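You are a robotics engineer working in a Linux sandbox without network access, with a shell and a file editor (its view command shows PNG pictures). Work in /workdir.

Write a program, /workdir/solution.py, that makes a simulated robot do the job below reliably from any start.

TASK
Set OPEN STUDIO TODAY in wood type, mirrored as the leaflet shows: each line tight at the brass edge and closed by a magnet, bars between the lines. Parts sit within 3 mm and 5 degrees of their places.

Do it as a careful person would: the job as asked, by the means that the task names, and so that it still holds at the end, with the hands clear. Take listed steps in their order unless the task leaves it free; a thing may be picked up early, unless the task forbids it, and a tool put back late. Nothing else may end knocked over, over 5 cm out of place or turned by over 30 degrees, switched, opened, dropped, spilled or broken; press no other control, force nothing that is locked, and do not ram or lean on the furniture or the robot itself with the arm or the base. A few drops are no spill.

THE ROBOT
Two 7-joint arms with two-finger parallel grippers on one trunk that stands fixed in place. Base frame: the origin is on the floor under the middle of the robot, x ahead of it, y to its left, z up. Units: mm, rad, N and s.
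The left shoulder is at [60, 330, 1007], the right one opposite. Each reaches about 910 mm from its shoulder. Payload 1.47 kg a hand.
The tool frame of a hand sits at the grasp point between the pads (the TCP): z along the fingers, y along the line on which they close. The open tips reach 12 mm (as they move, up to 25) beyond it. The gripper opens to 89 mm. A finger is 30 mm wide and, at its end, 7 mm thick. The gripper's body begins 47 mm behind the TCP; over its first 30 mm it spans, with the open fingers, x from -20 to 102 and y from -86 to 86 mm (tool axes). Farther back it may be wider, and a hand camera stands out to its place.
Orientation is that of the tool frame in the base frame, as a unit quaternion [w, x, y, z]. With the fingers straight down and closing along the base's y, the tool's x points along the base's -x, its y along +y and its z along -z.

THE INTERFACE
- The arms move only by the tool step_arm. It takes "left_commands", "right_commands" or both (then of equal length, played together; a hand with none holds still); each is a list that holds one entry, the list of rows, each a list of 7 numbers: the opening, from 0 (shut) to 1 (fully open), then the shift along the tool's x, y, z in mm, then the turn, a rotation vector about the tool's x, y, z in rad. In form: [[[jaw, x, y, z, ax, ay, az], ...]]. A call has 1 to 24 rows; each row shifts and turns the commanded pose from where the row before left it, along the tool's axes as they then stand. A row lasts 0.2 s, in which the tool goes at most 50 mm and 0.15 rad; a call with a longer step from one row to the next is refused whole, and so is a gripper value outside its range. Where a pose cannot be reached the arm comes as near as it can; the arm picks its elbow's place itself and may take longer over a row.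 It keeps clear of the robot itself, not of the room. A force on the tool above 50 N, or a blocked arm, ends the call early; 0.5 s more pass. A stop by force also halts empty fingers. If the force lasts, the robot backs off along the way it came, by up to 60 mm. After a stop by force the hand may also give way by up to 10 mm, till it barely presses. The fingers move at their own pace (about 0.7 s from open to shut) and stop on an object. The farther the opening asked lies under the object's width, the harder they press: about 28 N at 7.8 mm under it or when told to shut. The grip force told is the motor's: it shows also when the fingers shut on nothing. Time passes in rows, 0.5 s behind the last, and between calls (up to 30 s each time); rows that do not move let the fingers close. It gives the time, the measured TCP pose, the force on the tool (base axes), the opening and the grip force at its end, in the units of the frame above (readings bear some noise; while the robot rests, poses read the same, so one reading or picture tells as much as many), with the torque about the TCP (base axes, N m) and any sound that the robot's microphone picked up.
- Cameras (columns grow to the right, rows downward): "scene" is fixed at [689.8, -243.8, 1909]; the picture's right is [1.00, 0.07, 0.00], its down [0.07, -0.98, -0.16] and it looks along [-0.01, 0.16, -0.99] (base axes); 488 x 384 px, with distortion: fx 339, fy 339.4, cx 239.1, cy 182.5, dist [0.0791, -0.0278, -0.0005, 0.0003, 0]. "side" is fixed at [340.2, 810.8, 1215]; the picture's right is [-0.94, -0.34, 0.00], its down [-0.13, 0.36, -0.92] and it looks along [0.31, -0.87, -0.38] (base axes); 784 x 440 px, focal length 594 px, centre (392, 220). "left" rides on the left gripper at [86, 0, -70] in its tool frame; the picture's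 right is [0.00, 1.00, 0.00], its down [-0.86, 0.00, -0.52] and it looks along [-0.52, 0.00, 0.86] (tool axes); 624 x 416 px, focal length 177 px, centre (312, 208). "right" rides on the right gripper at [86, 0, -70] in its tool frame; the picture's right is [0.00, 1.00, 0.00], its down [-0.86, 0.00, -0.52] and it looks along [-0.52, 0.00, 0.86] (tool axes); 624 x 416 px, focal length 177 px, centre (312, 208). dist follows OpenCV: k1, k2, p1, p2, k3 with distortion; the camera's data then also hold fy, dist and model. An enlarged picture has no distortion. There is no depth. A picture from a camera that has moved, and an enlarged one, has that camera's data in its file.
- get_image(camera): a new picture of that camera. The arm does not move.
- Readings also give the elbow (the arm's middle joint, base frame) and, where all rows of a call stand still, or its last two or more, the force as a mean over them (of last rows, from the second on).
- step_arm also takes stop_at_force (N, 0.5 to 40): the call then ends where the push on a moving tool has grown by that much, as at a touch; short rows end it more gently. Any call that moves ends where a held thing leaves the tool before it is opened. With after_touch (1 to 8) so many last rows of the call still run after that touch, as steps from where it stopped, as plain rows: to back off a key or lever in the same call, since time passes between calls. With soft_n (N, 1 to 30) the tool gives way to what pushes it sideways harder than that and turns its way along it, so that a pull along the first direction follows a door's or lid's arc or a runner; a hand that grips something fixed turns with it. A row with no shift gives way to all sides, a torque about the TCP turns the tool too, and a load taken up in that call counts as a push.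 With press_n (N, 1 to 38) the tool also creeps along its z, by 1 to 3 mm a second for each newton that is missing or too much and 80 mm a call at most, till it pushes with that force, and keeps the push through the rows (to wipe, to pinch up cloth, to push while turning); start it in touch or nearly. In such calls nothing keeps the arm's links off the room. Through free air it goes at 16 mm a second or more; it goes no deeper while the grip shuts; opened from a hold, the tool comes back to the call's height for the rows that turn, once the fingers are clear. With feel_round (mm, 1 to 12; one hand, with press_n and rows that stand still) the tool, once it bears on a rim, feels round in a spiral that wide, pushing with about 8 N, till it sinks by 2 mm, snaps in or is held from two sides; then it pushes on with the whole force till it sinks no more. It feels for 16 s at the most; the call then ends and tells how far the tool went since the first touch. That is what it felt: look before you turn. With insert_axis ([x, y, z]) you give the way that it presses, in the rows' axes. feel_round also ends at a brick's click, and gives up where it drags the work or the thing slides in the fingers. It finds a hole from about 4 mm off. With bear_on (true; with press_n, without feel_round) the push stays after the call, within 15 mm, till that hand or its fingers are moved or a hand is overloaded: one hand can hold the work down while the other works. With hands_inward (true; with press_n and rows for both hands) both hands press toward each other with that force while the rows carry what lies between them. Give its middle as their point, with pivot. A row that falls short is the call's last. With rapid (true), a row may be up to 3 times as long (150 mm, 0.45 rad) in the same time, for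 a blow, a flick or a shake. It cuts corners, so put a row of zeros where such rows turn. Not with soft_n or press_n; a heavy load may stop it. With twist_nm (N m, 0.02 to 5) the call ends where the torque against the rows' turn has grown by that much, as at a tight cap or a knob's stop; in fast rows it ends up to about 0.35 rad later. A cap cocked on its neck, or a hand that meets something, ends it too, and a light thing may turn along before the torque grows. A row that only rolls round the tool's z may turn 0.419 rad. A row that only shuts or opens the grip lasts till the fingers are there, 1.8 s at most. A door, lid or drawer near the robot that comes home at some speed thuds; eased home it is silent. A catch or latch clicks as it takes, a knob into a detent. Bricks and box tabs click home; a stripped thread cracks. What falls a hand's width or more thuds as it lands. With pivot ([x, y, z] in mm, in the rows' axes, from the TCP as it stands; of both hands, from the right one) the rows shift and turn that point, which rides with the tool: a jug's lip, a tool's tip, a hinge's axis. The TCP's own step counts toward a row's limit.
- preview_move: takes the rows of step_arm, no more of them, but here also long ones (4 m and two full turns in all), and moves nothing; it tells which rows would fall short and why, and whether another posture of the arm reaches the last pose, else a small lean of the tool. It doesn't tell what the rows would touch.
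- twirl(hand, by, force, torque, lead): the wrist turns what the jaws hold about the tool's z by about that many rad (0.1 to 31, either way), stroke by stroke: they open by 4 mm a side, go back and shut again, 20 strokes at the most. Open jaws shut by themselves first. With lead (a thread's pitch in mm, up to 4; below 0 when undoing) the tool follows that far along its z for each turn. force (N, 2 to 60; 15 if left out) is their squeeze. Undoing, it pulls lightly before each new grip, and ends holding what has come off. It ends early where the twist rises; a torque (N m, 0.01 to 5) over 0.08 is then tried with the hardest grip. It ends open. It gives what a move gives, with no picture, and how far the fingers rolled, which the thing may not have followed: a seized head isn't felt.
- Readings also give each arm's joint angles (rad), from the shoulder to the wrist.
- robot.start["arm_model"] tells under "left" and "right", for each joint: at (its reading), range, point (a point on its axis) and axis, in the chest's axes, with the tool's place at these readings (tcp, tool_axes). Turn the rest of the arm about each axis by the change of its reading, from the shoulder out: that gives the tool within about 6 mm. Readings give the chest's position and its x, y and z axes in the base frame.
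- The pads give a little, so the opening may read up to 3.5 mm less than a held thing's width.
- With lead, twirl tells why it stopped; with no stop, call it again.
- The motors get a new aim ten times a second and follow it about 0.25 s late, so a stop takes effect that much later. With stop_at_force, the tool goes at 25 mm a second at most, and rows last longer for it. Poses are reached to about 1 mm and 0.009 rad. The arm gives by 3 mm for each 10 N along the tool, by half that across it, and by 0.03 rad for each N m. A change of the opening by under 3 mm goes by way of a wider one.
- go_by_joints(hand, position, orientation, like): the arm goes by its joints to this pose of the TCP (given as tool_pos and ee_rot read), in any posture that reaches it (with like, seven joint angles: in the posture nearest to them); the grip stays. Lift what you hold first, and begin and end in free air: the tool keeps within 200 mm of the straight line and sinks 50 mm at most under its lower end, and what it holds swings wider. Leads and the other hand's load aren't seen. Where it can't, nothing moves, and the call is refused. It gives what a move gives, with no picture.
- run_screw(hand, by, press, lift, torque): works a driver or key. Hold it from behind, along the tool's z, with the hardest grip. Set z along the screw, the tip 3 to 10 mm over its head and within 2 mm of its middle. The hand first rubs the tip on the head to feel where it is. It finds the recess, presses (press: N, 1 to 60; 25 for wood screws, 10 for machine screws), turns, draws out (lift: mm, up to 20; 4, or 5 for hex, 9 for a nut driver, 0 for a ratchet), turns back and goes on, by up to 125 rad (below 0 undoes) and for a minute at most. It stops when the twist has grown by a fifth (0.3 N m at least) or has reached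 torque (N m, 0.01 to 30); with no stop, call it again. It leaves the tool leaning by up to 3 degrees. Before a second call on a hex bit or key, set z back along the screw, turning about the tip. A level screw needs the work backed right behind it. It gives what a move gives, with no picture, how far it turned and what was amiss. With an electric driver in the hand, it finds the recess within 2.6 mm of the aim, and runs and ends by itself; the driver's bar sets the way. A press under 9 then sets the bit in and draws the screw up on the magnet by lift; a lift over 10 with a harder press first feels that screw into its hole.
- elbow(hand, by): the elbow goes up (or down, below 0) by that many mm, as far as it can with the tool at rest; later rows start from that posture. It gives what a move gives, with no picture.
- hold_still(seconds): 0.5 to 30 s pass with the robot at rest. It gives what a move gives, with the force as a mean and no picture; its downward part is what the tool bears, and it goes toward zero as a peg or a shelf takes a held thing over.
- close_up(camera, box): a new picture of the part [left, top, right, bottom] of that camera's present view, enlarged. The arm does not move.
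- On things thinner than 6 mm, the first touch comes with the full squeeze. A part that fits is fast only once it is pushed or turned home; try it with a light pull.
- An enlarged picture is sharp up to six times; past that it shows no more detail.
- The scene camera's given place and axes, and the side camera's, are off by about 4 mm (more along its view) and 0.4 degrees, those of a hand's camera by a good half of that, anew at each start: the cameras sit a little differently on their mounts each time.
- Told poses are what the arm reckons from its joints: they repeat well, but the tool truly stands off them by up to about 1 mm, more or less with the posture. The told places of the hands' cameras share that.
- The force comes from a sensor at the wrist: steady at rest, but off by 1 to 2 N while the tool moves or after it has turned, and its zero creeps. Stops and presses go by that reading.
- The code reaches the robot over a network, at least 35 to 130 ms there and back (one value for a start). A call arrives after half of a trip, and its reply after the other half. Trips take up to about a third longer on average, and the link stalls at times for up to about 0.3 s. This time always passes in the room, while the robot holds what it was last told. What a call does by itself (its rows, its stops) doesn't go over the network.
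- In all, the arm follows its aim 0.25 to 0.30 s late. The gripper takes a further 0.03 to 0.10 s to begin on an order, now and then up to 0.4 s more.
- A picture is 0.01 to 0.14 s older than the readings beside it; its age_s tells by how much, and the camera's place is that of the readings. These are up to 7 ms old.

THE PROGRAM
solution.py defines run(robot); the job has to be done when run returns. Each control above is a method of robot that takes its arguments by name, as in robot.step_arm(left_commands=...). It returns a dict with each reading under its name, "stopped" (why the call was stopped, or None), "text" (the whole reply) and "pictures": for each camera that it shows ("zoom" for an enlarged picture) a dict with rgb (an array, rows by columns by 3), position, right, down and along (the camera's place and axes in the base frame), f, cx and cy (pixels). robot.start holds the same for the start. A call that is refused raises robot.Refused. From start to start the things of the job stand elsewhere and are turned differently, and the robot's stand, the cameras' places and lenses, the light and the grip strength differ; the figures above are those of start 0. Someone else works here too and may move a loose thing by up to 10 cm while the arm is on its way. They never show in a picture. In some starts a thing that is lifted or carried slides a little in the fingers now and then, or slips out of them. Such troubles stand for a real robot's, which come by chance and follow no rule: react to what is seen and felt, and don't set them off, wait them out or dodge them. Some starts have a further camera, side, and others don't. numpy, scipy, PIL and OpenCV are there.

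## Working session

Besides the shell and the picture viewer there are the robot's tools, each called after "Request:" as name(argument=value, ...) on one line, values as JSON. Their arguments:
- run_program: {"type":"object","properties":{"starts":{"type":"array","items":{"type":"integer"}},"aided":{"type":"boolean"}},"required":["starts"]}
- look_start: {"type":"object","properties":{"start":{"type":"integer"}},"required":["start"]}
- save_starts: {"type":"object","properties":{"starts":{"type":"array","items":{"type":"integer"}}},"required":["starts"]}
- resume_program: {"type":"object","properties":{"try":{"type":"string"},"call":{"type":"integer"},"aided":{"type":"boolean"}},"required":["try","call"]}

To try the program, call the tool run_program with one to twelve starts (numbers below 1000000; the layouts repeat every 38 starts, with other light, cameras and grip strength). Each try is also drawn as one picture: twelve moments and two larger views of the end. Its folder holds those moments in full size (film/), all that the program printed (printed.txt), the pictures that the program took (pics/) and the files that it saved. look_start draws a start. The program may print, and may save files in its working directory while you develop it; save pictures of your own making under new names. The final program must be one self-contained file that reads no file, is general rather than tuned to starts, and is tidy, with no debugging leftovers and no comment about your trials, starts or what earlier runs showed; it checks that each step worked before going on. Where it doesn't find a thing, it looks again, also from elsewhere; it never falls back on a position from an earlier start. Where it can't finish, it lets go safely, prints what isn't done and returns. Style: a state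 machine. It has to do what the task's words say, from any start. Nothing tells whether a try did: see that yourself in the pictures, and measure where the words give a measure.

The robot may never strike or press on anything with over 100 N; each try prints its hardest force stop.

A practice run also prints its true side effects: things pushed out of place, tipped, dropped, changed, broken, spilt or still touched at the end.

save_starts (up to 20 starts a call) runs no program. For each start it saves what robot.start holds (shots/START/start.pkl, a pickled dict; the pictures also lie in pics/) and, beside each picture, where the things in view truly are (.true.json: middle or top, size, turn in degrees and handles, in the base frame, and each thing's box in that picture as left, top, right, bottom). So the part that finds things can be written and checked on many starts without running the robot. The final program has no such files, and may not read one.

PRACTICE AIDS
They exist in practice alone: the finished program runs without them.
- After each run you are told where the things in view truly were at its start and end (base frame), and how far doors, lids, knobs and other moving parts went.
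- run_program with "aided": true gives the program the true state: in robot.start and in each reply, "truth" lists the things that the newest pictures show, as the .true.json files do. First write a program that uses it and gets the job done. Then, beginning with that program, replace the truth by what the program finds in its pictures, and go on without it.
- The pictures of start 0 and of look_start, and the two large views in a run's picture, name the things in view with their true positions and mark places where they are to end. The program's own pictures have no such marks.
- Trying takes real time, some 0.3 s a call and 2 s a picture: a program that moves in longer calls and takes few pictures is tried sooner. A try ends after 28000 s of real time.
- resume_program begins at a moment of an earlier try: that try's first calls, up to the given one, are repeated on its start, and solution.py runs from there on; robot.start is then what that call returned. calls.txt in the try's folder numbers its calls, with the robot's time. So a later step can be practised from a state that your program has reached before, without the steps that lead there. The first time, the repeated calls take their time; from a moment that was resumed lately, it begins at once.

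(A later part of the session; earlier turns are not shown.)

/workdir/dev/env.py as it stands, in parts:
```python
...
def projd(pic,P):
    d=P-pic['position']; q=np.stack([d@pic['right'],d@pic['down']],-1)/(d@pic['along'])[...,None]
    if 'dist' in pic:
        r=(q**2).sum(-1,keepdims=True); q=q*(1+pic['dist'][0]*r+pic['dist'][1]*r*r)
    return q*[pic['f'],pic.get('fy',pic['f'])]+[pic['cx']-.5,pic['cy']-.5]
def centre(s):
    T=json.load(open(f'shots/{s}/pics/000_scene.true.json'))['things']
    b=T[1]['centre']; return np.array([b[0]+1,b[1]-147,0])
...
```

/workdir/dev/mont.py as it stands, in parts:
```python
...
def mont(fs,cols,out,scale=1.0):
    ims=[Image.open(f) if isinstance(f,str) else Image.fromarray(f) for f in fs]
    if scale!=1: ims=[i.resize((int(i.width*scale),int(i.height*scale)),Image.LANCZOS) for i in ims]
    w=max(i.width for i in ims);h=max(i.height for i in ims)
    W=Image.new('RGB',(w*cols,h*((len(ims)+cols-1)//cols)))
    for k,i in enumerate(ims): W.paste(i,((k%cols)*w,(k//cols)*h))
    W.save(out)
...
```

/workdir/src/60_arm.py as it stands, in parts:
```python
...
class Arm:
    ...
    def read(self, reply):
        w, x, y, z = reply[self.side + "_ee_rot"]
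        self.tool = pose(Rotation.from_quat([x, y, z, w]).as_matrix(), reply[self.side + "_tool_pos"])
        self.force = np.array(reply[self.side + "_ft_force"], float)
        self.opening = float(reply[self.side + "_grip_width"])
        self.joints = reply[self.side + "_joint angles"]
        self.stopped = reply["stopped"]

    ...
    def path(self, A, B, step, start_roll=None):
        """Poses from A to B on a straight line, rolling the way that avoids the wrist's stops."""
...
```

```bash
cd /workdir && cat src/45_parts.py src/60_arm.py dev/collect.py dev/lib.py dev/mont.py dev/env.py; head -c 1500 src/15_type.py
```

```text
# --------------------------------------------------------------------------- the parts

class Kind:
    """The shape and looks of one kind of part: a box, with a raised letter on it if it is type."""

    edge_floor = 4.0

    def __init__(self, name, size, material, tint, outlines=()):
        self.name, self.size, self.material, self.tint = name, np.array(size, float), material, tint
        self.low, self.high = -self.size / 2, self.size / 2
        self.outlines = [np.reshape(outline, (-1, 2)).astype(float) for outline in outlines]
        self.body_low, self.body_high = self.low + [0, 0, FOOT.get(name, 0.0)], self.high.copy()
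        self.reversible = name in ("bar", "magnet", "O", "I")
        if self.outlines:
            self.body_high[2] -= RELIEF
            sides = [(a, b) for outline in self.outlines for a, b in zip(outline, np.roll(outline, -1, 0))]
            points = [along(a, b, 1.3) for a, b in sides]
            tangents = np.vstack([np.tile((b - a) / np.linalg.norm(b - a), (len(p), 1))
                                  for (a, b), p in zip(sides, points)])
            self.ink = Edges(*(np.pad(array, ((0, 0), (0, 1)))
                               for array in (np.vstack(points), tangents, tangents[:, ::-1] * [1, -1])))
        self.body = BoxOutline(self.body_low, self.body_high, *((4.0, 1.0) if name == "bar" else (1.3,)))

    def box(self, T):
        return T, self.low, self.high

    def corners(self, T):
        return apply(T, corners(self.low, self.high))

    def outline(self, view, T):
        """The outline in pixels of the part's body at pose T in the camera's frame."""
        return cv2.convexHull(view.pixels(apply(T, self.body.corners)).astype(np.float32))[:, 0]

    def draw(self, view, T, canvas, origin=(0, 0), scale=1.0):
        """Paints 1 where the part shows its material and 2 where it shows ink."""
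        def fixed(u):
            return np.round(((u - origin + 0.5) * scale - 0.5) * 16).astype(np.int32)

        cv2.fillConvexPoly(canvas, fixed(self.outline(view, T)), 1, shift=4)
        if self.outlines and inverse(T)[2, 3] > self.body_high[2]:
            for z in np.linspace(self.body_high[2], self.high[2], 3):
                shapes = [view.pixels(apply(T, np.c_[o, np.full(len(o), z)])) for o in self.outlines]
                cv2.fillPoly(canvas, [fixed(shape) for shape in shapes], 2, shift=4)
        return canvas

    def edges(self, view, T):
        eye = inverse(T)[:3, 3]
        edges = self.body.seen_from(eye)
        if not self.outlines or eye[2] <= self.body_high[2]:
            return edges
        ink = self.ink.points.copy()
        facing = ((eye - ink) * self.ink.inward).sum(1) > 0
        ink[:, 2] = np.where(facing, self.body_high[2], self.high[2])
        edges = Edges(*map(np.vstack, zip(edges, (ink, self.ink.tangents, self.ink.inward))))
        canvas = self.draw(view, T, np.zeros(view.rgb.shape[:2], np.uint8))
        seen = apply(T, edges.points)
        u = view.pixels(seen)
        tangent = view.pixels(seen + 0.1 * edges.tangents @ T[:3, :3].T) - u
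        normal = tangent[:, ::-1] * [1, -1] / np.maximum(np.linalg.norm(tangent, axis=1), 1e-9)[:, None]
        inward = view.pixels(seen + 0.1 * edges.inward @ T[:3, :3].T) - u
        normal *= np.sign((normal * inward).sum(1))[:, None] * max(2.0, 0.45 * view.f / T[2, 3])
        inside, outside = (np.clip(np.round(u + s * normal), 0, np.array(canvas.shape[::-1]) - 1).astype(int)
                           for s in (1, -1))
        keep = (canvas[inside[:, 1], inside[:, 0]] == 1) & (canvas[outside[:, 1], outside[:, 0]] != 1)
        return Edges(*(array[keep] for array in edges))


LETTERS = {name: Kind(name, (width, 40, 23), "wood", (1.0, 0.0, -0.75), outlines)
           for name, (width, *outlines) in TYPE.items()}
MAGNET = Kind("magnet", (24, 36, 22), "red", (1.0, -1.0, 0.0))
BAR = Kind("bar", (18, 199, 12), "brown", (1.0, -0.4, -0.6))


# --------------------------------------------------------------------------- the arms

def tip_reach(opening):
    """How far the finger tips reach beyond the TCP."""
    return float(np.interp(opening, *TIP_REACH))


SEEN_HAND_BOXES = 7


def hand_boxes(opening):
    """The hand as boxes (low corner, high corner) in the tool's frame; its camera sees the first few."""
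    inner, tip = opening / 2, tip_reach(opening)
    sided = [((-PAD_HALF_WIDTH, inner, tip - 46), (PAD_HALF_WIDTH, inner + PAD_THICKNESS, tip)),
             ((-8, inner, tip - 50), (8, inner + 15, tip - 3)),
             ((-15, inner, -60), (15, max(inner + 32, 60), tip - 48))]
    boxes = sided + [((lo[0], -hi[1], lo[2]), (hi[0], -lo[1], hi[2])) for lo, hi in sided]
    return boxes + [((-21, -62, -100), (21, 62, -46)), ((-15, -86, -90), (15, 86, -52)),
                    ((-38, -62, -150), (38, 62, -95)), ((20, -22, -110), (104, 22, -47)),
                    ((-48, -48, -290), (48, 48, -150))]


def tool_down(yaw, lean=0.0):
    """Fingers down and the camera toward `yaw`; a positive lean swings the tips toward the camera's side."""
    return turn(Z, yaw) @ turn(X, 180) @ turn(Y, lean)


class Arm:
    """One arm: its commanded pose, its newest readings and its camera."""

    def __init__(self, robot, side):
        self.robot, self.side, self.shoulder = robot, side, SHOULDERS[side]
        self.lens = Lens()
        self.jaw = 1.0
        self.read(robot.start)
        self.aim = self.tool

    def read(self, reply):
        w, x, y, z = reply[self.side + "_ee_rot"]
        self.tool = pose(Rotation.from_quat([x, y, z, w]).as_matrix(), reply[self.side + "_tool_pos"])
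        self.force = np.array(reply[self.side + "_ft_force"], float)
        self.opening = float(reply[self.side + "_grip_width"])
        self.joints = reply[self.side + "_joint angles"]
        self.stopped = reply["stopped"]

    def slack(self, T):
        """How much farther (mm) the arm could stretch at the tool pose T."""
        v = T[:3, 3] - WRIST_BACK * T[:3, 2] - self.shoulder
        axial = v @ T[:3, 2]
        return ARM_SPAN - np.hypot(np.sqrt(max(v @ v - axial ** 2, 0)) - WRIST_ASIDE, axial)

    def roll(self, T):
        """The camera's side against the way out from the shoulder; the wrist's stops lie near 180."""
        return wrapped(self._split(T)[1] - self._bearing(T))

    def _bearing(self, T):
        return heading(T[:3, 3] - WRIST_BACK * T[:3, 2] - self.shoulder)

    @staticmethod
    def _split(T):
        """The tool's orientation as a swing (a level rotation vector) after a yaw with the fingers down."""
        axis = np.cross(-Z, T[:3, 2])
        sine = np.linalg.norm(axis)
        swing = axis * (np.arctan2(sine, -T[2, 2]) / sine if sine > 1e-9 else 1.0)
        return swing, heading(rotation(-swing) @ T[:3, 0])

    def path(self, A, B, step, start_roll=None):
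        """Poses from A to B on a straight line, rolling the way that avoids the wrist's stops."""
        (swing_a, yaw_a), (swing_b, yaw_b) = self._split(A), self._split(B)
        change = wrapped(yaw_b - yaw_a)
        if abs(change) > 12:
            roll_a = self.roll(A) if start_roll is None else start_roll
            wanted = self.roll(B) - roll_a + wrapped(self._bearing(B) - self._bearing(A))
            change += 360 * round((wanted - change) / 360)
        angle = np.hypot(np.radians(change), np.linalg.norm(swing_b - swing_a))
        n = int(max(1, np.ceil(distance(A, B) / step), np.ceil(angle / 0.125)))
        return [pose(rotation(swing_a + t * (swing_b - swing_a)) @ tool_down(yaw_a + t * change),
                     A[:3, 3] + t * (B[:3, 3] - A[:3, 3])) for t in np.arange(1, n + 1) / n]

    def _wrist_roll(self):
        """The present roll, counted on past 180 where the last joint has gone that way."""
        roll = self.roll(self.aim)
        by_joint = np.degrees(self.joints[6]) * (1 if self.side == "left" else -1)
        return roll + 360 * round((by_joint - roll) / 360)

    def play(self, poses, **guard):
        """Runs through the poses; False if the arm was stopped or fell short."""
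        for i in range(0, len(poses), 24):
            chunk = [self.aim] + poses[i:i + 24]
            steps = [inverse(a) @ b for a, b in zip(chunk, chunk[1:])]
            rows = [[self.jaw, *map(float, s[:3, 3]), *map(float, rotation_vector(s[:3, :3]))] for s in steps]
            self.read(self.robot.step_arm(**{self.side + "_commands": [rows]}, **guard))
            self.aim = chunk[-1]
            if self.stopped or distance(self.aim, self.tool) > 8 or degrees_between(self.aim, self.tool) > 4:
                self.aim = self._stopping_place(chunk)
                return False
        return True

    def _stopping_place(self, chunk):
        """The commanded pose after a stop: on the rows' line, as far along as the tool got."""
        best = self.tool
        if self.stopped and "line" in self.stopped:
            gap = np.inf
            for a, b in zip(chunk, chunk[1:]):
                way = b[:3, 3] - a[:3, 3]
                t = np.clip((self.tool[:3, 3] - a[:3, 3]) @ way / max(way @ way, 1e-9), 0, 1)
                swing = rotation(t * rotation_vector(a[:3, :3].T @ b[:3, :3]))
                place = pose(a[:3, :3] @ swing, a[:3, 3] + t * way)
                if distance(place, self.tool) < gap:
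                    best, gap = place, distance(place, self.tool)
        return best

    def move(self, *stops, step=40.0, rest=2, **guard):
        """Goes through the stops in turn, then rests for some rows."""
        poses, here, roll = [], self.aim, self._wrist_roll()
        for stop in stops:
            poses += self.path(here, stop, step, roll)
            here, roll = stop, None
        return self.play(poses + [here] * rest, **guard)

    def feel(self, T, force, step=2.0):
        """Creeps toward T; True if something was touched on the way."""
        return not self.move(T, step=step, rest=0, stop_at_force=force)

    def set_opening(self, opening, rows=3):
        self.jaw = float(np.clip(opening / FULL_OPENING, 0, 1))
        self.play([self.aim] * rows)

    def wide_view(self):
        return View(self.robot.get_image(camera=self.side)["pictures"][self.side], self)

    def view_of(self, points, margin=10.0):
        """A close-up that shows the points, with a margin in mm round them."""
        seen = apply(inverse(self.tool @ CAMERA_IN_TOOL @ self.lens.offset), np.atleast_2d(points))
        depth = np.maximum(seen[:, 2:], 20.0)
        u, border = seen[:, :2] / depth * self.f + self.size / 2, margin * self.f / depth
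        low, high = np.maximum((u - border).min(0), 0), np.minimum((u + border).max(0), self.size)
        half = self.size / 2 * np.clip(((high - low) / self.size).max(), 1 / 6, 1)
        middle = np.clip((low + high) / 2, half, self.size - half)
        box = [int(round(v)) for v in (*(middle - half), *(middle + half))]
        return View(self.robot.close_up(camera=self.side, box=box)["pictures"]["zoom"], self)

    @property
    def f(self):
        return self.robot.start["pictures"][self.side]["f"]

    @property
    def size(self):
        return np.array(self.robot.start["pictures"][self.side]["rgb"].shape[1::-1], float)
import pickle
def strip(v): return dict(rgb=v.rgb.astype(np.uint8),f=v.f,centre=v.centre,told=v.told,tool=v.tool,opening=v.opening)
def calibrate(arm,T,log):
    out=T[:3,3]-arm.shoulder; out[2]=0; d=np.linalg.norm(out); out/=d
    spot=arm.shoulder+out*min(d,680); spot[2]=T[2,3]
    views=[]
    box=apply(T,corners((-91,-106,0),(91,106,12)))
    for roll,back,h in((140,0,150),(50,0,150),(-40,0,150),(-130,0,150),(-130,70,110)):
        if arm.side=='left': roll=-roll
        ok=arm.move(pose(tool_down(heading(out)+roll),spot-out*back+h*Z),rest=4)
        v=arm.view_of(box,5); views.append(v); log.append(('cal',arm.side,strip(v)))
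        print(arm.side,roll,ok,arm.joints,round(arm.roll(arm.aim)))
    arm.set_opening(40)
    R=tool_down(heading(out)+(-130 if arm.side=='right' else 130))
    p=apply(T,(-50,-60 if arm.side=='right' else 70,0))
    if arm.slack(pose(R,p+25*Z))<8: p=apply(T,(-50,147,-4))
    arm.move(pose(R,p+60*Z),pose(R,p+32*Z))
    t=arm.feel(pose(R,p+15*Z),3,1.5); print('touch',t,arm.tool[:3,3],arm.opening,arm.tool[2,3]-tip_reach(arm.opening),arm.force)
    log.append(('touch',arm.side,arm.tool[2,3]-tip_reach(arm.opening)))
    arm.move(pose(R,p+110*Z)); arm.set_opening(89)
def run(robot):
    log=[]
    A,L=Arm(robot,'right'),Arm(robot,'left')
    L.move(pose(tool_down(150),(330,470,1060)))
    A.move(pose(tool_down(170),(500,-170,1060)),rest=3)
    v=A.view_of(corners((300,-330,762),(700,0,762)),0); log.append(('over','right',strip(v)))
    G=chase_guesses(v,WORK_HEIGHT)
    for T in G:
        T2,fit=fit_chase_coarsely(v,T); print(T[:3,3].round(1),T2[:3,3].round(1),heading(T2[:3,0]),fit.support,fit.count)
    T,_=fit_chase_coarsely(v,G[0])
    truth=robot.start['truth']
    for arm in (A,L):
        calibrate(arm,T,log)
        sg=1 if arm is L else -1
        arm.move(pose(tool_down(180),apply(T,(-20,sg*290,190))),rest=4)
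        w=arm.wide_view(); log.append(('wide',arm.side,strip(w)))
        n,lab,st,ce=cv2.connectedComponentsWithStats(cv2.morphologyEx(w.mask('wood').astype(np.uint8),cv2.MORPH_CLOSE,np.ones((5,5))))
        pts=[]
        for i in range(1,n):
            p=w.on_plane(ce[i],772); q=apply(inverse(T),p)
            if st[i,4]>40 and sg*q[1]>-20*(sg<0) and abs(q[1])<480 and -140<q[0]<(112 if q[1]>25 else 230) and not(abs(q[0])<95 and abs(q[1])<110): pts.append(p)
        print(arm.side,len(pts))
        for k,p in enumerate(pts): log.append(('survey',arm.side,strip(arm.view_of(p,40)),k,p))
        for k,p in enumerate(pts):
            for off,yaw in (((0,0,135),150*sg),((-60,-70*sg,110),-110*sg)):
                R=tool_down(yaw); M=pose(R,p+off-R@[86,0,-70])
                while arm.slack(M)<15: M=shifted(M,(-10,0,0))
                if not arm.move(M,rest=3): print('short',arm.stopped,arm.joints,arm.roll(M))
                log.append(('near',arm.side,strip(arm.view_of(p,32)),k,p))
        arm.move(shifted(arm.aim,(0,0,100)),pose(tool_down(150*sg),(330,470*sg,1060)))
    pickle.dump(dict(log=log,T=T,truth=truth),open('out.pkl','wb'))
import glob,pickle,sys,os
sys.path.insert(0,'/workdir/dev')
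for f in sorted(glob.glob('/workdir/src/*.py')): exec(compile(open(f).read(),f,'exec'))
from mont import mont
def mkview(d,lens):
    v=View.__new__(View); v.__dict__.update(d); v.rgb=np.asarray(d['rgb'],np.float32); v.lens=lens; v._smooth=None; return v
def overlay(v,model,T,blockers=(),im=None,col=(0,255,0)):
    im=v.rgb.astype(np.uint8).copy() if im is None else im
    e=visible_edges(model,v,inverse(v.camera)@T,blockers)
    for u in v.project(apply(T,e.points)): cv2.circle(im,(int(u[0]*16),int(u[1]*16)),14,col,-1,cv2.LINE_AA,4)
    return im
np.set_printoptions(suppress=True,linewidth=170,precision=3)
def load_collect(path):
    D=pickle.load(open(path,'rb')); L={'left':Lens(),'right':Lens()}; TT={}
    for side in L:
        V=[mkview(e[2],L[side]) for e in D['log'] if e[0]=='cal' and e[1]==side]
        T=D['T'].copy(); T[2,3]=762
        balance_white(V,T)
        T,fit=calibrate_lens(V,T); TT[side]=T
        print(side,fit.x[:3],fit.x[3:6]*1000,T[:3,3],heading(T[:3,0]).round(3),round(fit.support,2),fit.count,L[side].gain)
        for v in V:
            T2,f=fit_pose(CHASE,[v],T,(2,2,2,0,0,.01),(1,.7,.5)); print('   ',f.x[:3],np.degrees(f.x[5]).round(3),round(f.support,2))
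    return D,L,TT
import sys
from PIL import Image
def mont(fs,cols,out,scale=1.0):
    ims=[Image.open(f) if isinstance(f,str) else Image.fromarray(f) for f in fs]
    if scale!=1: ims=[i.resize((int(i.width*scale),int(i.height*scale)),Image.LANCZOS) for i in ims]
    w=max(i.width for i in ims);h=max(i.height for i in ims)
    W=Image.new('RGB',(w*cols,h*((len(ims)+cols-1)//cols)))
    for k,i in enumerate(ims): W.paste(i,((k%cols)*w,(k//cols)*h))
    W.save(out)
if __name__=='__main__':
    mont(sys.argv[4:],int(sys.argv[2]),sys.argv[1],float(sys.argv[3]))
import pickle,sys,json,numpy as np,cv2
sys.path.insert(0,'dev')
from mont import mont
def projd(pic,P):
    d=P-pic['position']; q=np.stack([d@pic['right'],d@pic['down']],-1)/(d@pic['along'])[...,None]
    if 'dist' in pic:
        r=(q**2).sum(-1,keepdims=True); q=q*(1+pic['dist'][0]*r+pic['dist'][1]*r*r)
    return q*[pic['f'],pic.get('fy',pic['f'])]+[pic['cx']-.5,pic['cy']-.5]
def centre(s):
    T=json.load(open(f'shots/{s}/pics/000_scene.true.json'))['things']
    b=T[1]['centre']; return np.array([b[0]+1,b[1]-147,0])
if __name__=='__main__':
  ims=[]
  for s,cam in((0,'scene'),(10,'scene'),(31,'scene'),(24,'scene')):
    p=pickle.load(open(f'shots/{s}/start.pkl','rb'))['pictures'][cam]; c=centre(s)
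    xs=550-1.5*np.arange(500); ys=700-1.5*np.arange(940)
    P=np.stack(np.broadcast_arrays(xs[:,None],ys[None],756),-1)+c
    u=projd(p,P).astype(np.float32); im=cv2.remap(p['rgb'],u[...,0],u[...,1],cv2.INTER_CUBIC)
    im=np.clip((im/255.)**.6*255,0,255).astype(np.uint8)
    for x in range(-200,551,100):
        r=int((550-x)/1.5); im[min(r,499),::6]=(0,255,0); cv2.putText(im,str(x),(2,r-2),0,.4,(0,255,0))
    for y in range(-700,701,100):
        r=int((700-y)/1.5); im[::6,min(r,939)]=(0,255,0); cv2.putText(im,str(y),(r+2,12),0,.4,(0,255,0))
    ims.append(im)
  mont(ims,2,'pics/a.png')

# The type: each block's width and the outlines of its raised, mirrored letter as x, y, x, y, ...
RELIEF = 3.0
FOOT = {"magnet": 1.0}
TYPE = {
    "O": (26,
          (-2, 18.3, -5.9, 17.5, -8.8, 15.5, -10.7, 12.3, -11.4, 7.8, -11.4, -7.7, -10.6, -12.3, -8.6, -15.3, -5.8,
           -17.3, -2, -18.3, 2, -18.3, 5.8, -17.4, 8.7, -15.4, 10.7, -12.3, 11.4, -7.8, 11.4, 7.7, 10.6, 12.3, 8.7,
           15.4, 5.9, 17.4, 2, 18.3),
          (1.3, 14.1, 3.2, 13, 4.2, 10.1, 4.1, -10, 3.2, -13, 1.2, -14.1, -1.3, -14.1, -3.2, -13.2, -4.1, -10.2, -4.2,
           10.1, -3.2, 13, -1.2, 14.1)),
    "P": (23,
          (9.9, 18.4, 1, 18.3, -3, 17.7, -6.5, 15.9, -8.9, 12.8, -9.9, 8.5, -9.8, 2.4, -8, -2.8, -4.9, -5.6, -1, -6.8,
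           3.4, -7.2, 3.5, -18.3, 9.9, -18.2),
          (3.5, -3.1, -0.1, -2.7, -2.4, -0.6, -3.2, 3.3, -3.2, 10, -2.1, 13, 0, 14.2, 3.4, 14.4)),
    "E": (20,
          (-8.4, 13.9, 1.8, 14, 1.8, 3, -6.2, 3, -6.2, -1.4, 1.8, -1.4, 1.8, -14, -8.4, -14, -8.4, -18.4, 8.5, -18.3,
           8.4, 18.4, -8.4, 18.3)),
    "N": (28,
          (-12.3, -18.4, -6.3, -18.3, 6.4, 5.5, 5.7, -4.1, 5.7, -18.2, 12.4, -18.2, 12.3, 18.3, 6.3, 18.3, -6.1, -5.8,
           -5.6, 2.9, -5.5, 18.3, -12.3, 18.3)),
    "S": (22,
          (-3.9, 6.5, -3.7, 10.7, -2.6, 13.2, -0.5, 14.2, 2.1, 13.8, 3.5, 11.9, 3.2, 9.2, 1.3, 6.4, -6.1, -2.4, -8.7,
           -6.3, -9.4, -10.5, -8.4, -14.4, -5.7, -17, -2, -18.3, 2.3, -18.3, 6.2, -17.1, 8.5, -14.6, 9.4, -11.2, 8.8,
           -6.6, 4.3, -6.5, 3.9, 
```

View /workdir/start0/pics/000_side.png

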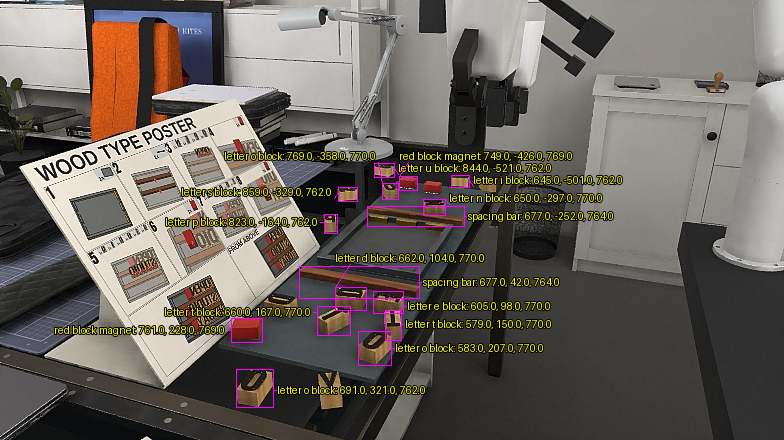

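```bash
cd /workdir && ls runs/009_start10 runs/009_start10/pics | head -30; cat runs/009_start10/printed.txt | head -50; cat shots/14/pics/000_scene.true.json | head -c 2500
```

```text
runs/009_start10:
calls.txt
film
film.png
out.pkl
pics
printed.txt
solution.py

runs/009_start10/pics:
000_left.json
000_left.png
000_right.json
000_right.png
000_scene.json
000_scene.png
000_side.json
000_side.png
007_zoom.json
007_zoom.png
010_zoom.json
010_zoom.png
012_zoom.json
012_zoom.png
015_zoom.json
015_zoom.png
017_zoom.json
017_zoom.png
020_zoom.json
020_zoom.png
[525.2 -56.9 762. ] [523.  -55.8 772.9] -0.0768165476192484 0.8216292134831461 712
[460.5 -57.1 762. ] [466.3 -55.2 760.9] -0.06913810429135031 0.3412698412698413 756
[393.8 -63.8 762. ] [408.5 -54.7 750.2] -0.2377990388344951 0.23758389261744967 745
right 140 True [0.506, 0.265, 0.033, 1.836, -0.01, 1.04, -2.436] 140
right 50 True [0.628, 0.267, -0.105, 1.834, 0.033, 1.044, -0.897] 50
right -40 True [0.815, 0.276, -0.311, 1.834, 0.099, 1.044, 0.625] -40
right -130 True [1.011, 0.298, -0.531, 1.838, 0.176, 1.047, 2.142] -130
right -130 True [1.061, 0.112, -0.538, 2.182, 0.079, 0.86, 2.206] -130
touch True [ 473.3 -116.2  798.4] 39.9 774.6272727272727 [-0.6  0.2  0.7]
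right 7
left -140 True [0.611, 0.48, 0.112, 1.518, -0.056, 1.147, -2.409] -140
left -50 True [0.808, 0.48, -0.136, 1.518, 0.065, 1.147, -0.916] -50
left 40 True [1.004, 0.503, -0.386, 1.522, 0.197, 1.152, 0.574] 40
left 130 True [1.196, 0.56, -0.649, 1.513, 0.351, 1.183, 2.051] 130
left 130 True [1.325, 0.36, -0.689, 1.916, 0.274, 0.956, 2.073] 130
touch True [470.8  12.8 798.2] 40.3 774.4636363636364 [-0.1 -0.2  0.5]
left 8
{"time_s": 0.0, "things": [{"name": "spacing bar", "centre": [677.0, -152.0, 764.0], "size": [199.0, 18.0, 12.0], "yaw": 0.0, "tilt": 0, "foot_top_z": [758.0, 770.0], "box": [300, 119, 315, 201]}, {"name": "spacing bar", "centre": [677.0, 142.0, 764.0], "size": [199.0, 18.0, 12.0], "yaw": 0.0, "tilt": 0, "foot_top_z": [758.0, 770.0], "box": [177, 123, 186, 206]}, {"name": "letter o block", "centre": [589.0, 389.0, 762.0], "size": [26.0, 40.0, 23.0], "yaw": 69.0, "tilt": 0, "foot_top_z": [750.0, 773.0], "box": [63, 193, 83, 215]}, {"name": "letter p block", "centre": [758.0, -267.0, 770.0], "size": [23.0, 40.0, 23.0], "yaw": -141.0, "tilt": 0, "foot_top_z": [758.0, 781.0], "box": [343, 114, 364, 134]}, {"name": "letter e block", "centre": [616.0, 190.0, 770.0], "size": [20.0, 40.0, 23.0], "yaw": -6.0, "tilt": 0, "foot_top_z": [758.0, 781.0], "box": [151, 183, 170, 195]}, {"name": "letter n block", "centre": [625.0, -278.0, 770.0], "size": [28.0, 40.0, 23.0], "yaw": 55.0, "tilt": 0, "foot_top_z": [758.0, 781.0], "box": [353, 166, 375, 188]}, {"name": "red block magnet", "centre": [749.0, 316.0, 769.0], "size": [24.0, 36.0, 22.0], "yaw": -90.0, "tilt": 0, "foot_top_z": [758.0, 780.0], "box": [100, 128, 113, 145]}, {"name": "letter s block", "centre": [858.0, -430.0, 762.0], "size": [22.0, 40.0, 23.0], "yaw": -2.0, "tilt": 0, "foot_top_z": [750.0, 773.0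], "box": [406, 78, 426, 90]}, {"name": "letter t block", "centre": [740.0, 354.0, 770.0], "size": [21.0, 40.0, 23.0], "yaw": 89.0, "tilt": 0, "foot_top_z": [758.0, 781.0], "box": [84, 131, 97, 150]}, {"name": "letter u block", "centre": [702.0, -204.0, 770.0], "size": [27.0, 40.0, 23.0], "yaw": -70.0, "tilt": 0, "foot_top_z": [758.0, 781.0], "box": [320, 136, 338, 158]}, {"name": "letter d block", "centre": [600.0, 257.0, 770.0], "size": [25.0, 40.0, 23.0], "yaw": 17.0, "tilt": 0, "foot_top_z": [758.0, 781.0], "box": [120, 188, 142, 205]}, {"name": "letter i block", "centre": [832.0, -117.0, 762.0], "size": [13.0, 40.0, 23.0], "yaw": -49.0, "tilt": 0, "foot_top_z": [750.0, 773.0], "box": [280, 91, 296, 109]}, {"name": "letter o block", "centre": [658.0, 206.0, 770.0], "size": [26.0, 40.0, 23.0], "yaw": -170.0, "tilt": 0, "foot_top_z": [758.0, 781.0], "box": [143, 163, 164, 180]}, {"name": "red block magnet", "centre": [749.0, -326.0, 769.0], "size": [24.0, 36.0, 22.0], "yaw": -90.0, "tilt": 0, "foot_top_z": [758.0, 780.0], "box": [372, 117, 386, 135]}, {"name": "letter t block", "centre": [676.0, 388.0, 760.0],
```

```bash
cd /workdir && cat > dev/t1.py <<'E'
exec(open('dev/lib.py').read())
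D=pickle.load(open('runs/009_start10/out.pkl','rb'))
print([(e[0],e[1]) for e in D['log'] if e[0] not in('near','survey')])
ims=[e[2]['rgb'] for e in D['log'] if e[0]=='wide']+[e[2]['rgb'] for e in D['log'] if e[0]=='over']+[e[2]['rgb'] for e in D['log'] if e[0]=='survey'][::2]
mont(ims[:9],3,'pics/a.png',0.8)
E
python dev/t1.py
```

```text
[('over', 'right'), ('cal', 'right'), ('cal', 'right'), ('cal', 'right'), ('cal', 'right'), ('cal', 'right'), ('touch', 'right'), ('wide', 'right'), ('cal', 'left'), ('cal', 'left'), ('cal', 'left'), ('cal', 'left'), ('cal', 'left'), ('touch', 'left'), ('wide', 'left')]
```

View /workdir/pics/a.png

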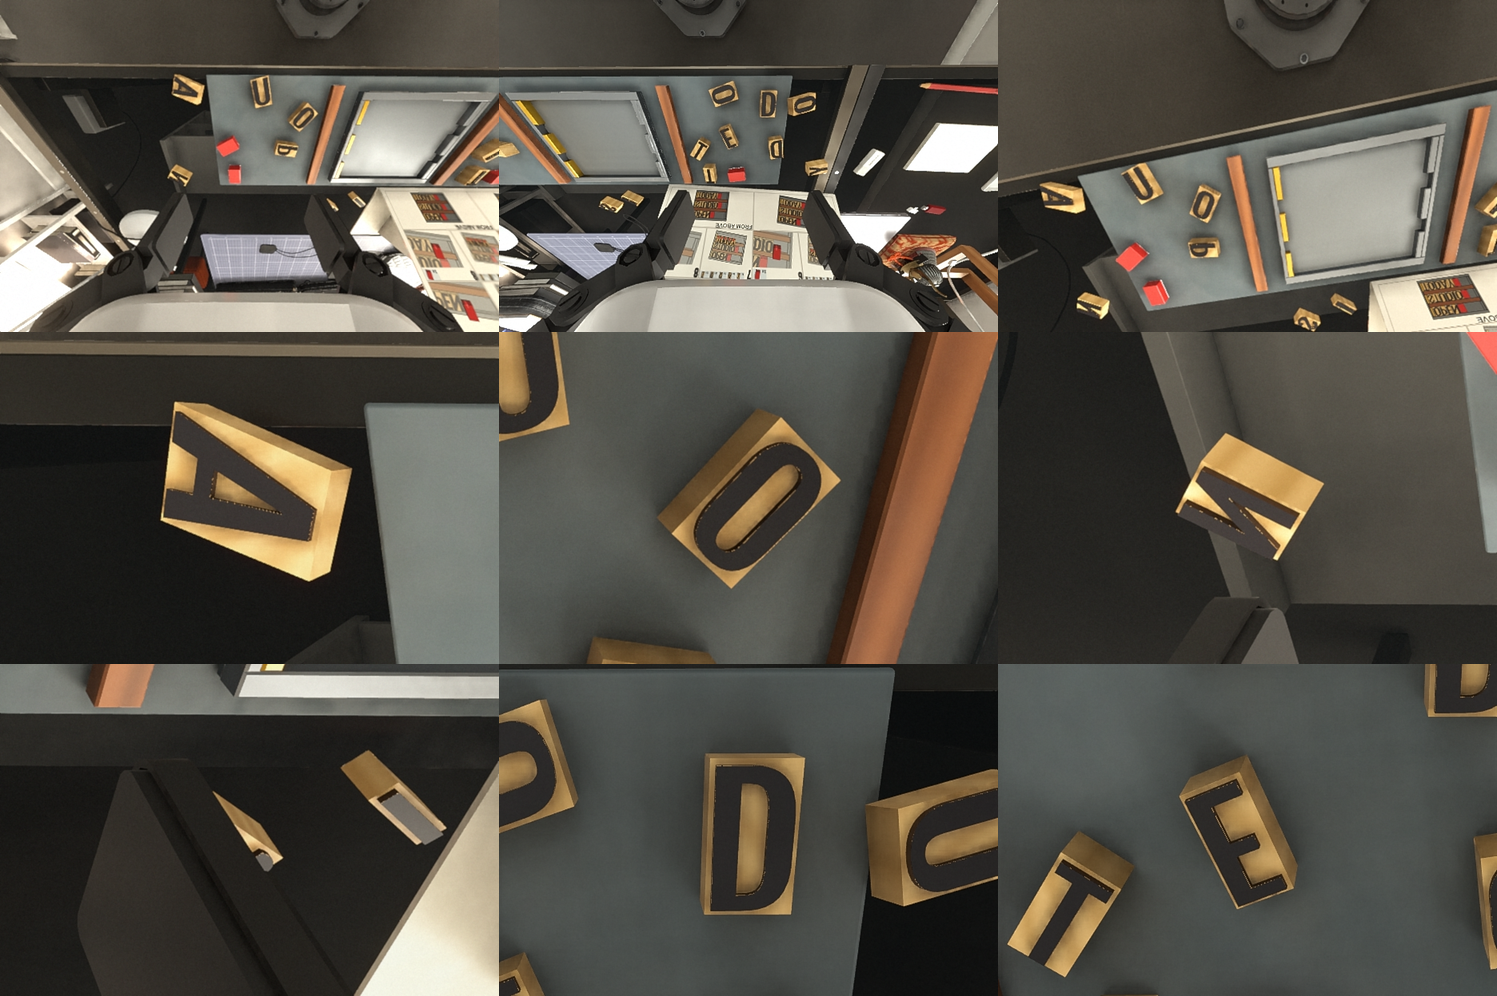

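```bash
cd /workdir && cat > dev/t1.py <<'E'
import sys; sys.path.insert(0,'dev')
from env import *
ims=[]
for s in range(38):
    p=pickle.load(open(f'shots/{s}/start.pkl','rb'))['pictures']['scene']; c=centre(s)
    if s==24: c=np.array([json.load(open(f'shots/{s}/pics/000_scene.true.json'))['things'][0]['centre'][0],json.load(open(f'shots/{s}/pics/000_scene.true.json'))['things'][0]['centre'][1]+147,0])
    xs=380-4*np.arange(140); ys=620-4*np.arange(310)
    P=np.stack(np.broadcast_arrays(xs[:,None],ys[None],752),-1)+c
    u=projd(p,P).astype(np.float32); im=cv2.remap(p['rgb'],u[...,0],u[...,1],cv2.INTER_LINEAR)
    im=np.clip((im/255.)**.7*255,0,255).astype(np.uint8)
    im[(380-120)//4,::4]=(0,255,0); im[::4,(620-30)//4]=(0,255,0); im[::4,(620-450)//4]=(0,255,0)
    cv2.putText(im,f'{s} {int(c[0])},{int(c[1])}',(2,135),0,.4,(0,255,0))
    ims.append(im)
mont(ims,5,'pics/a.png')
E
python dev/t1.py
```

```text
(no output)
```

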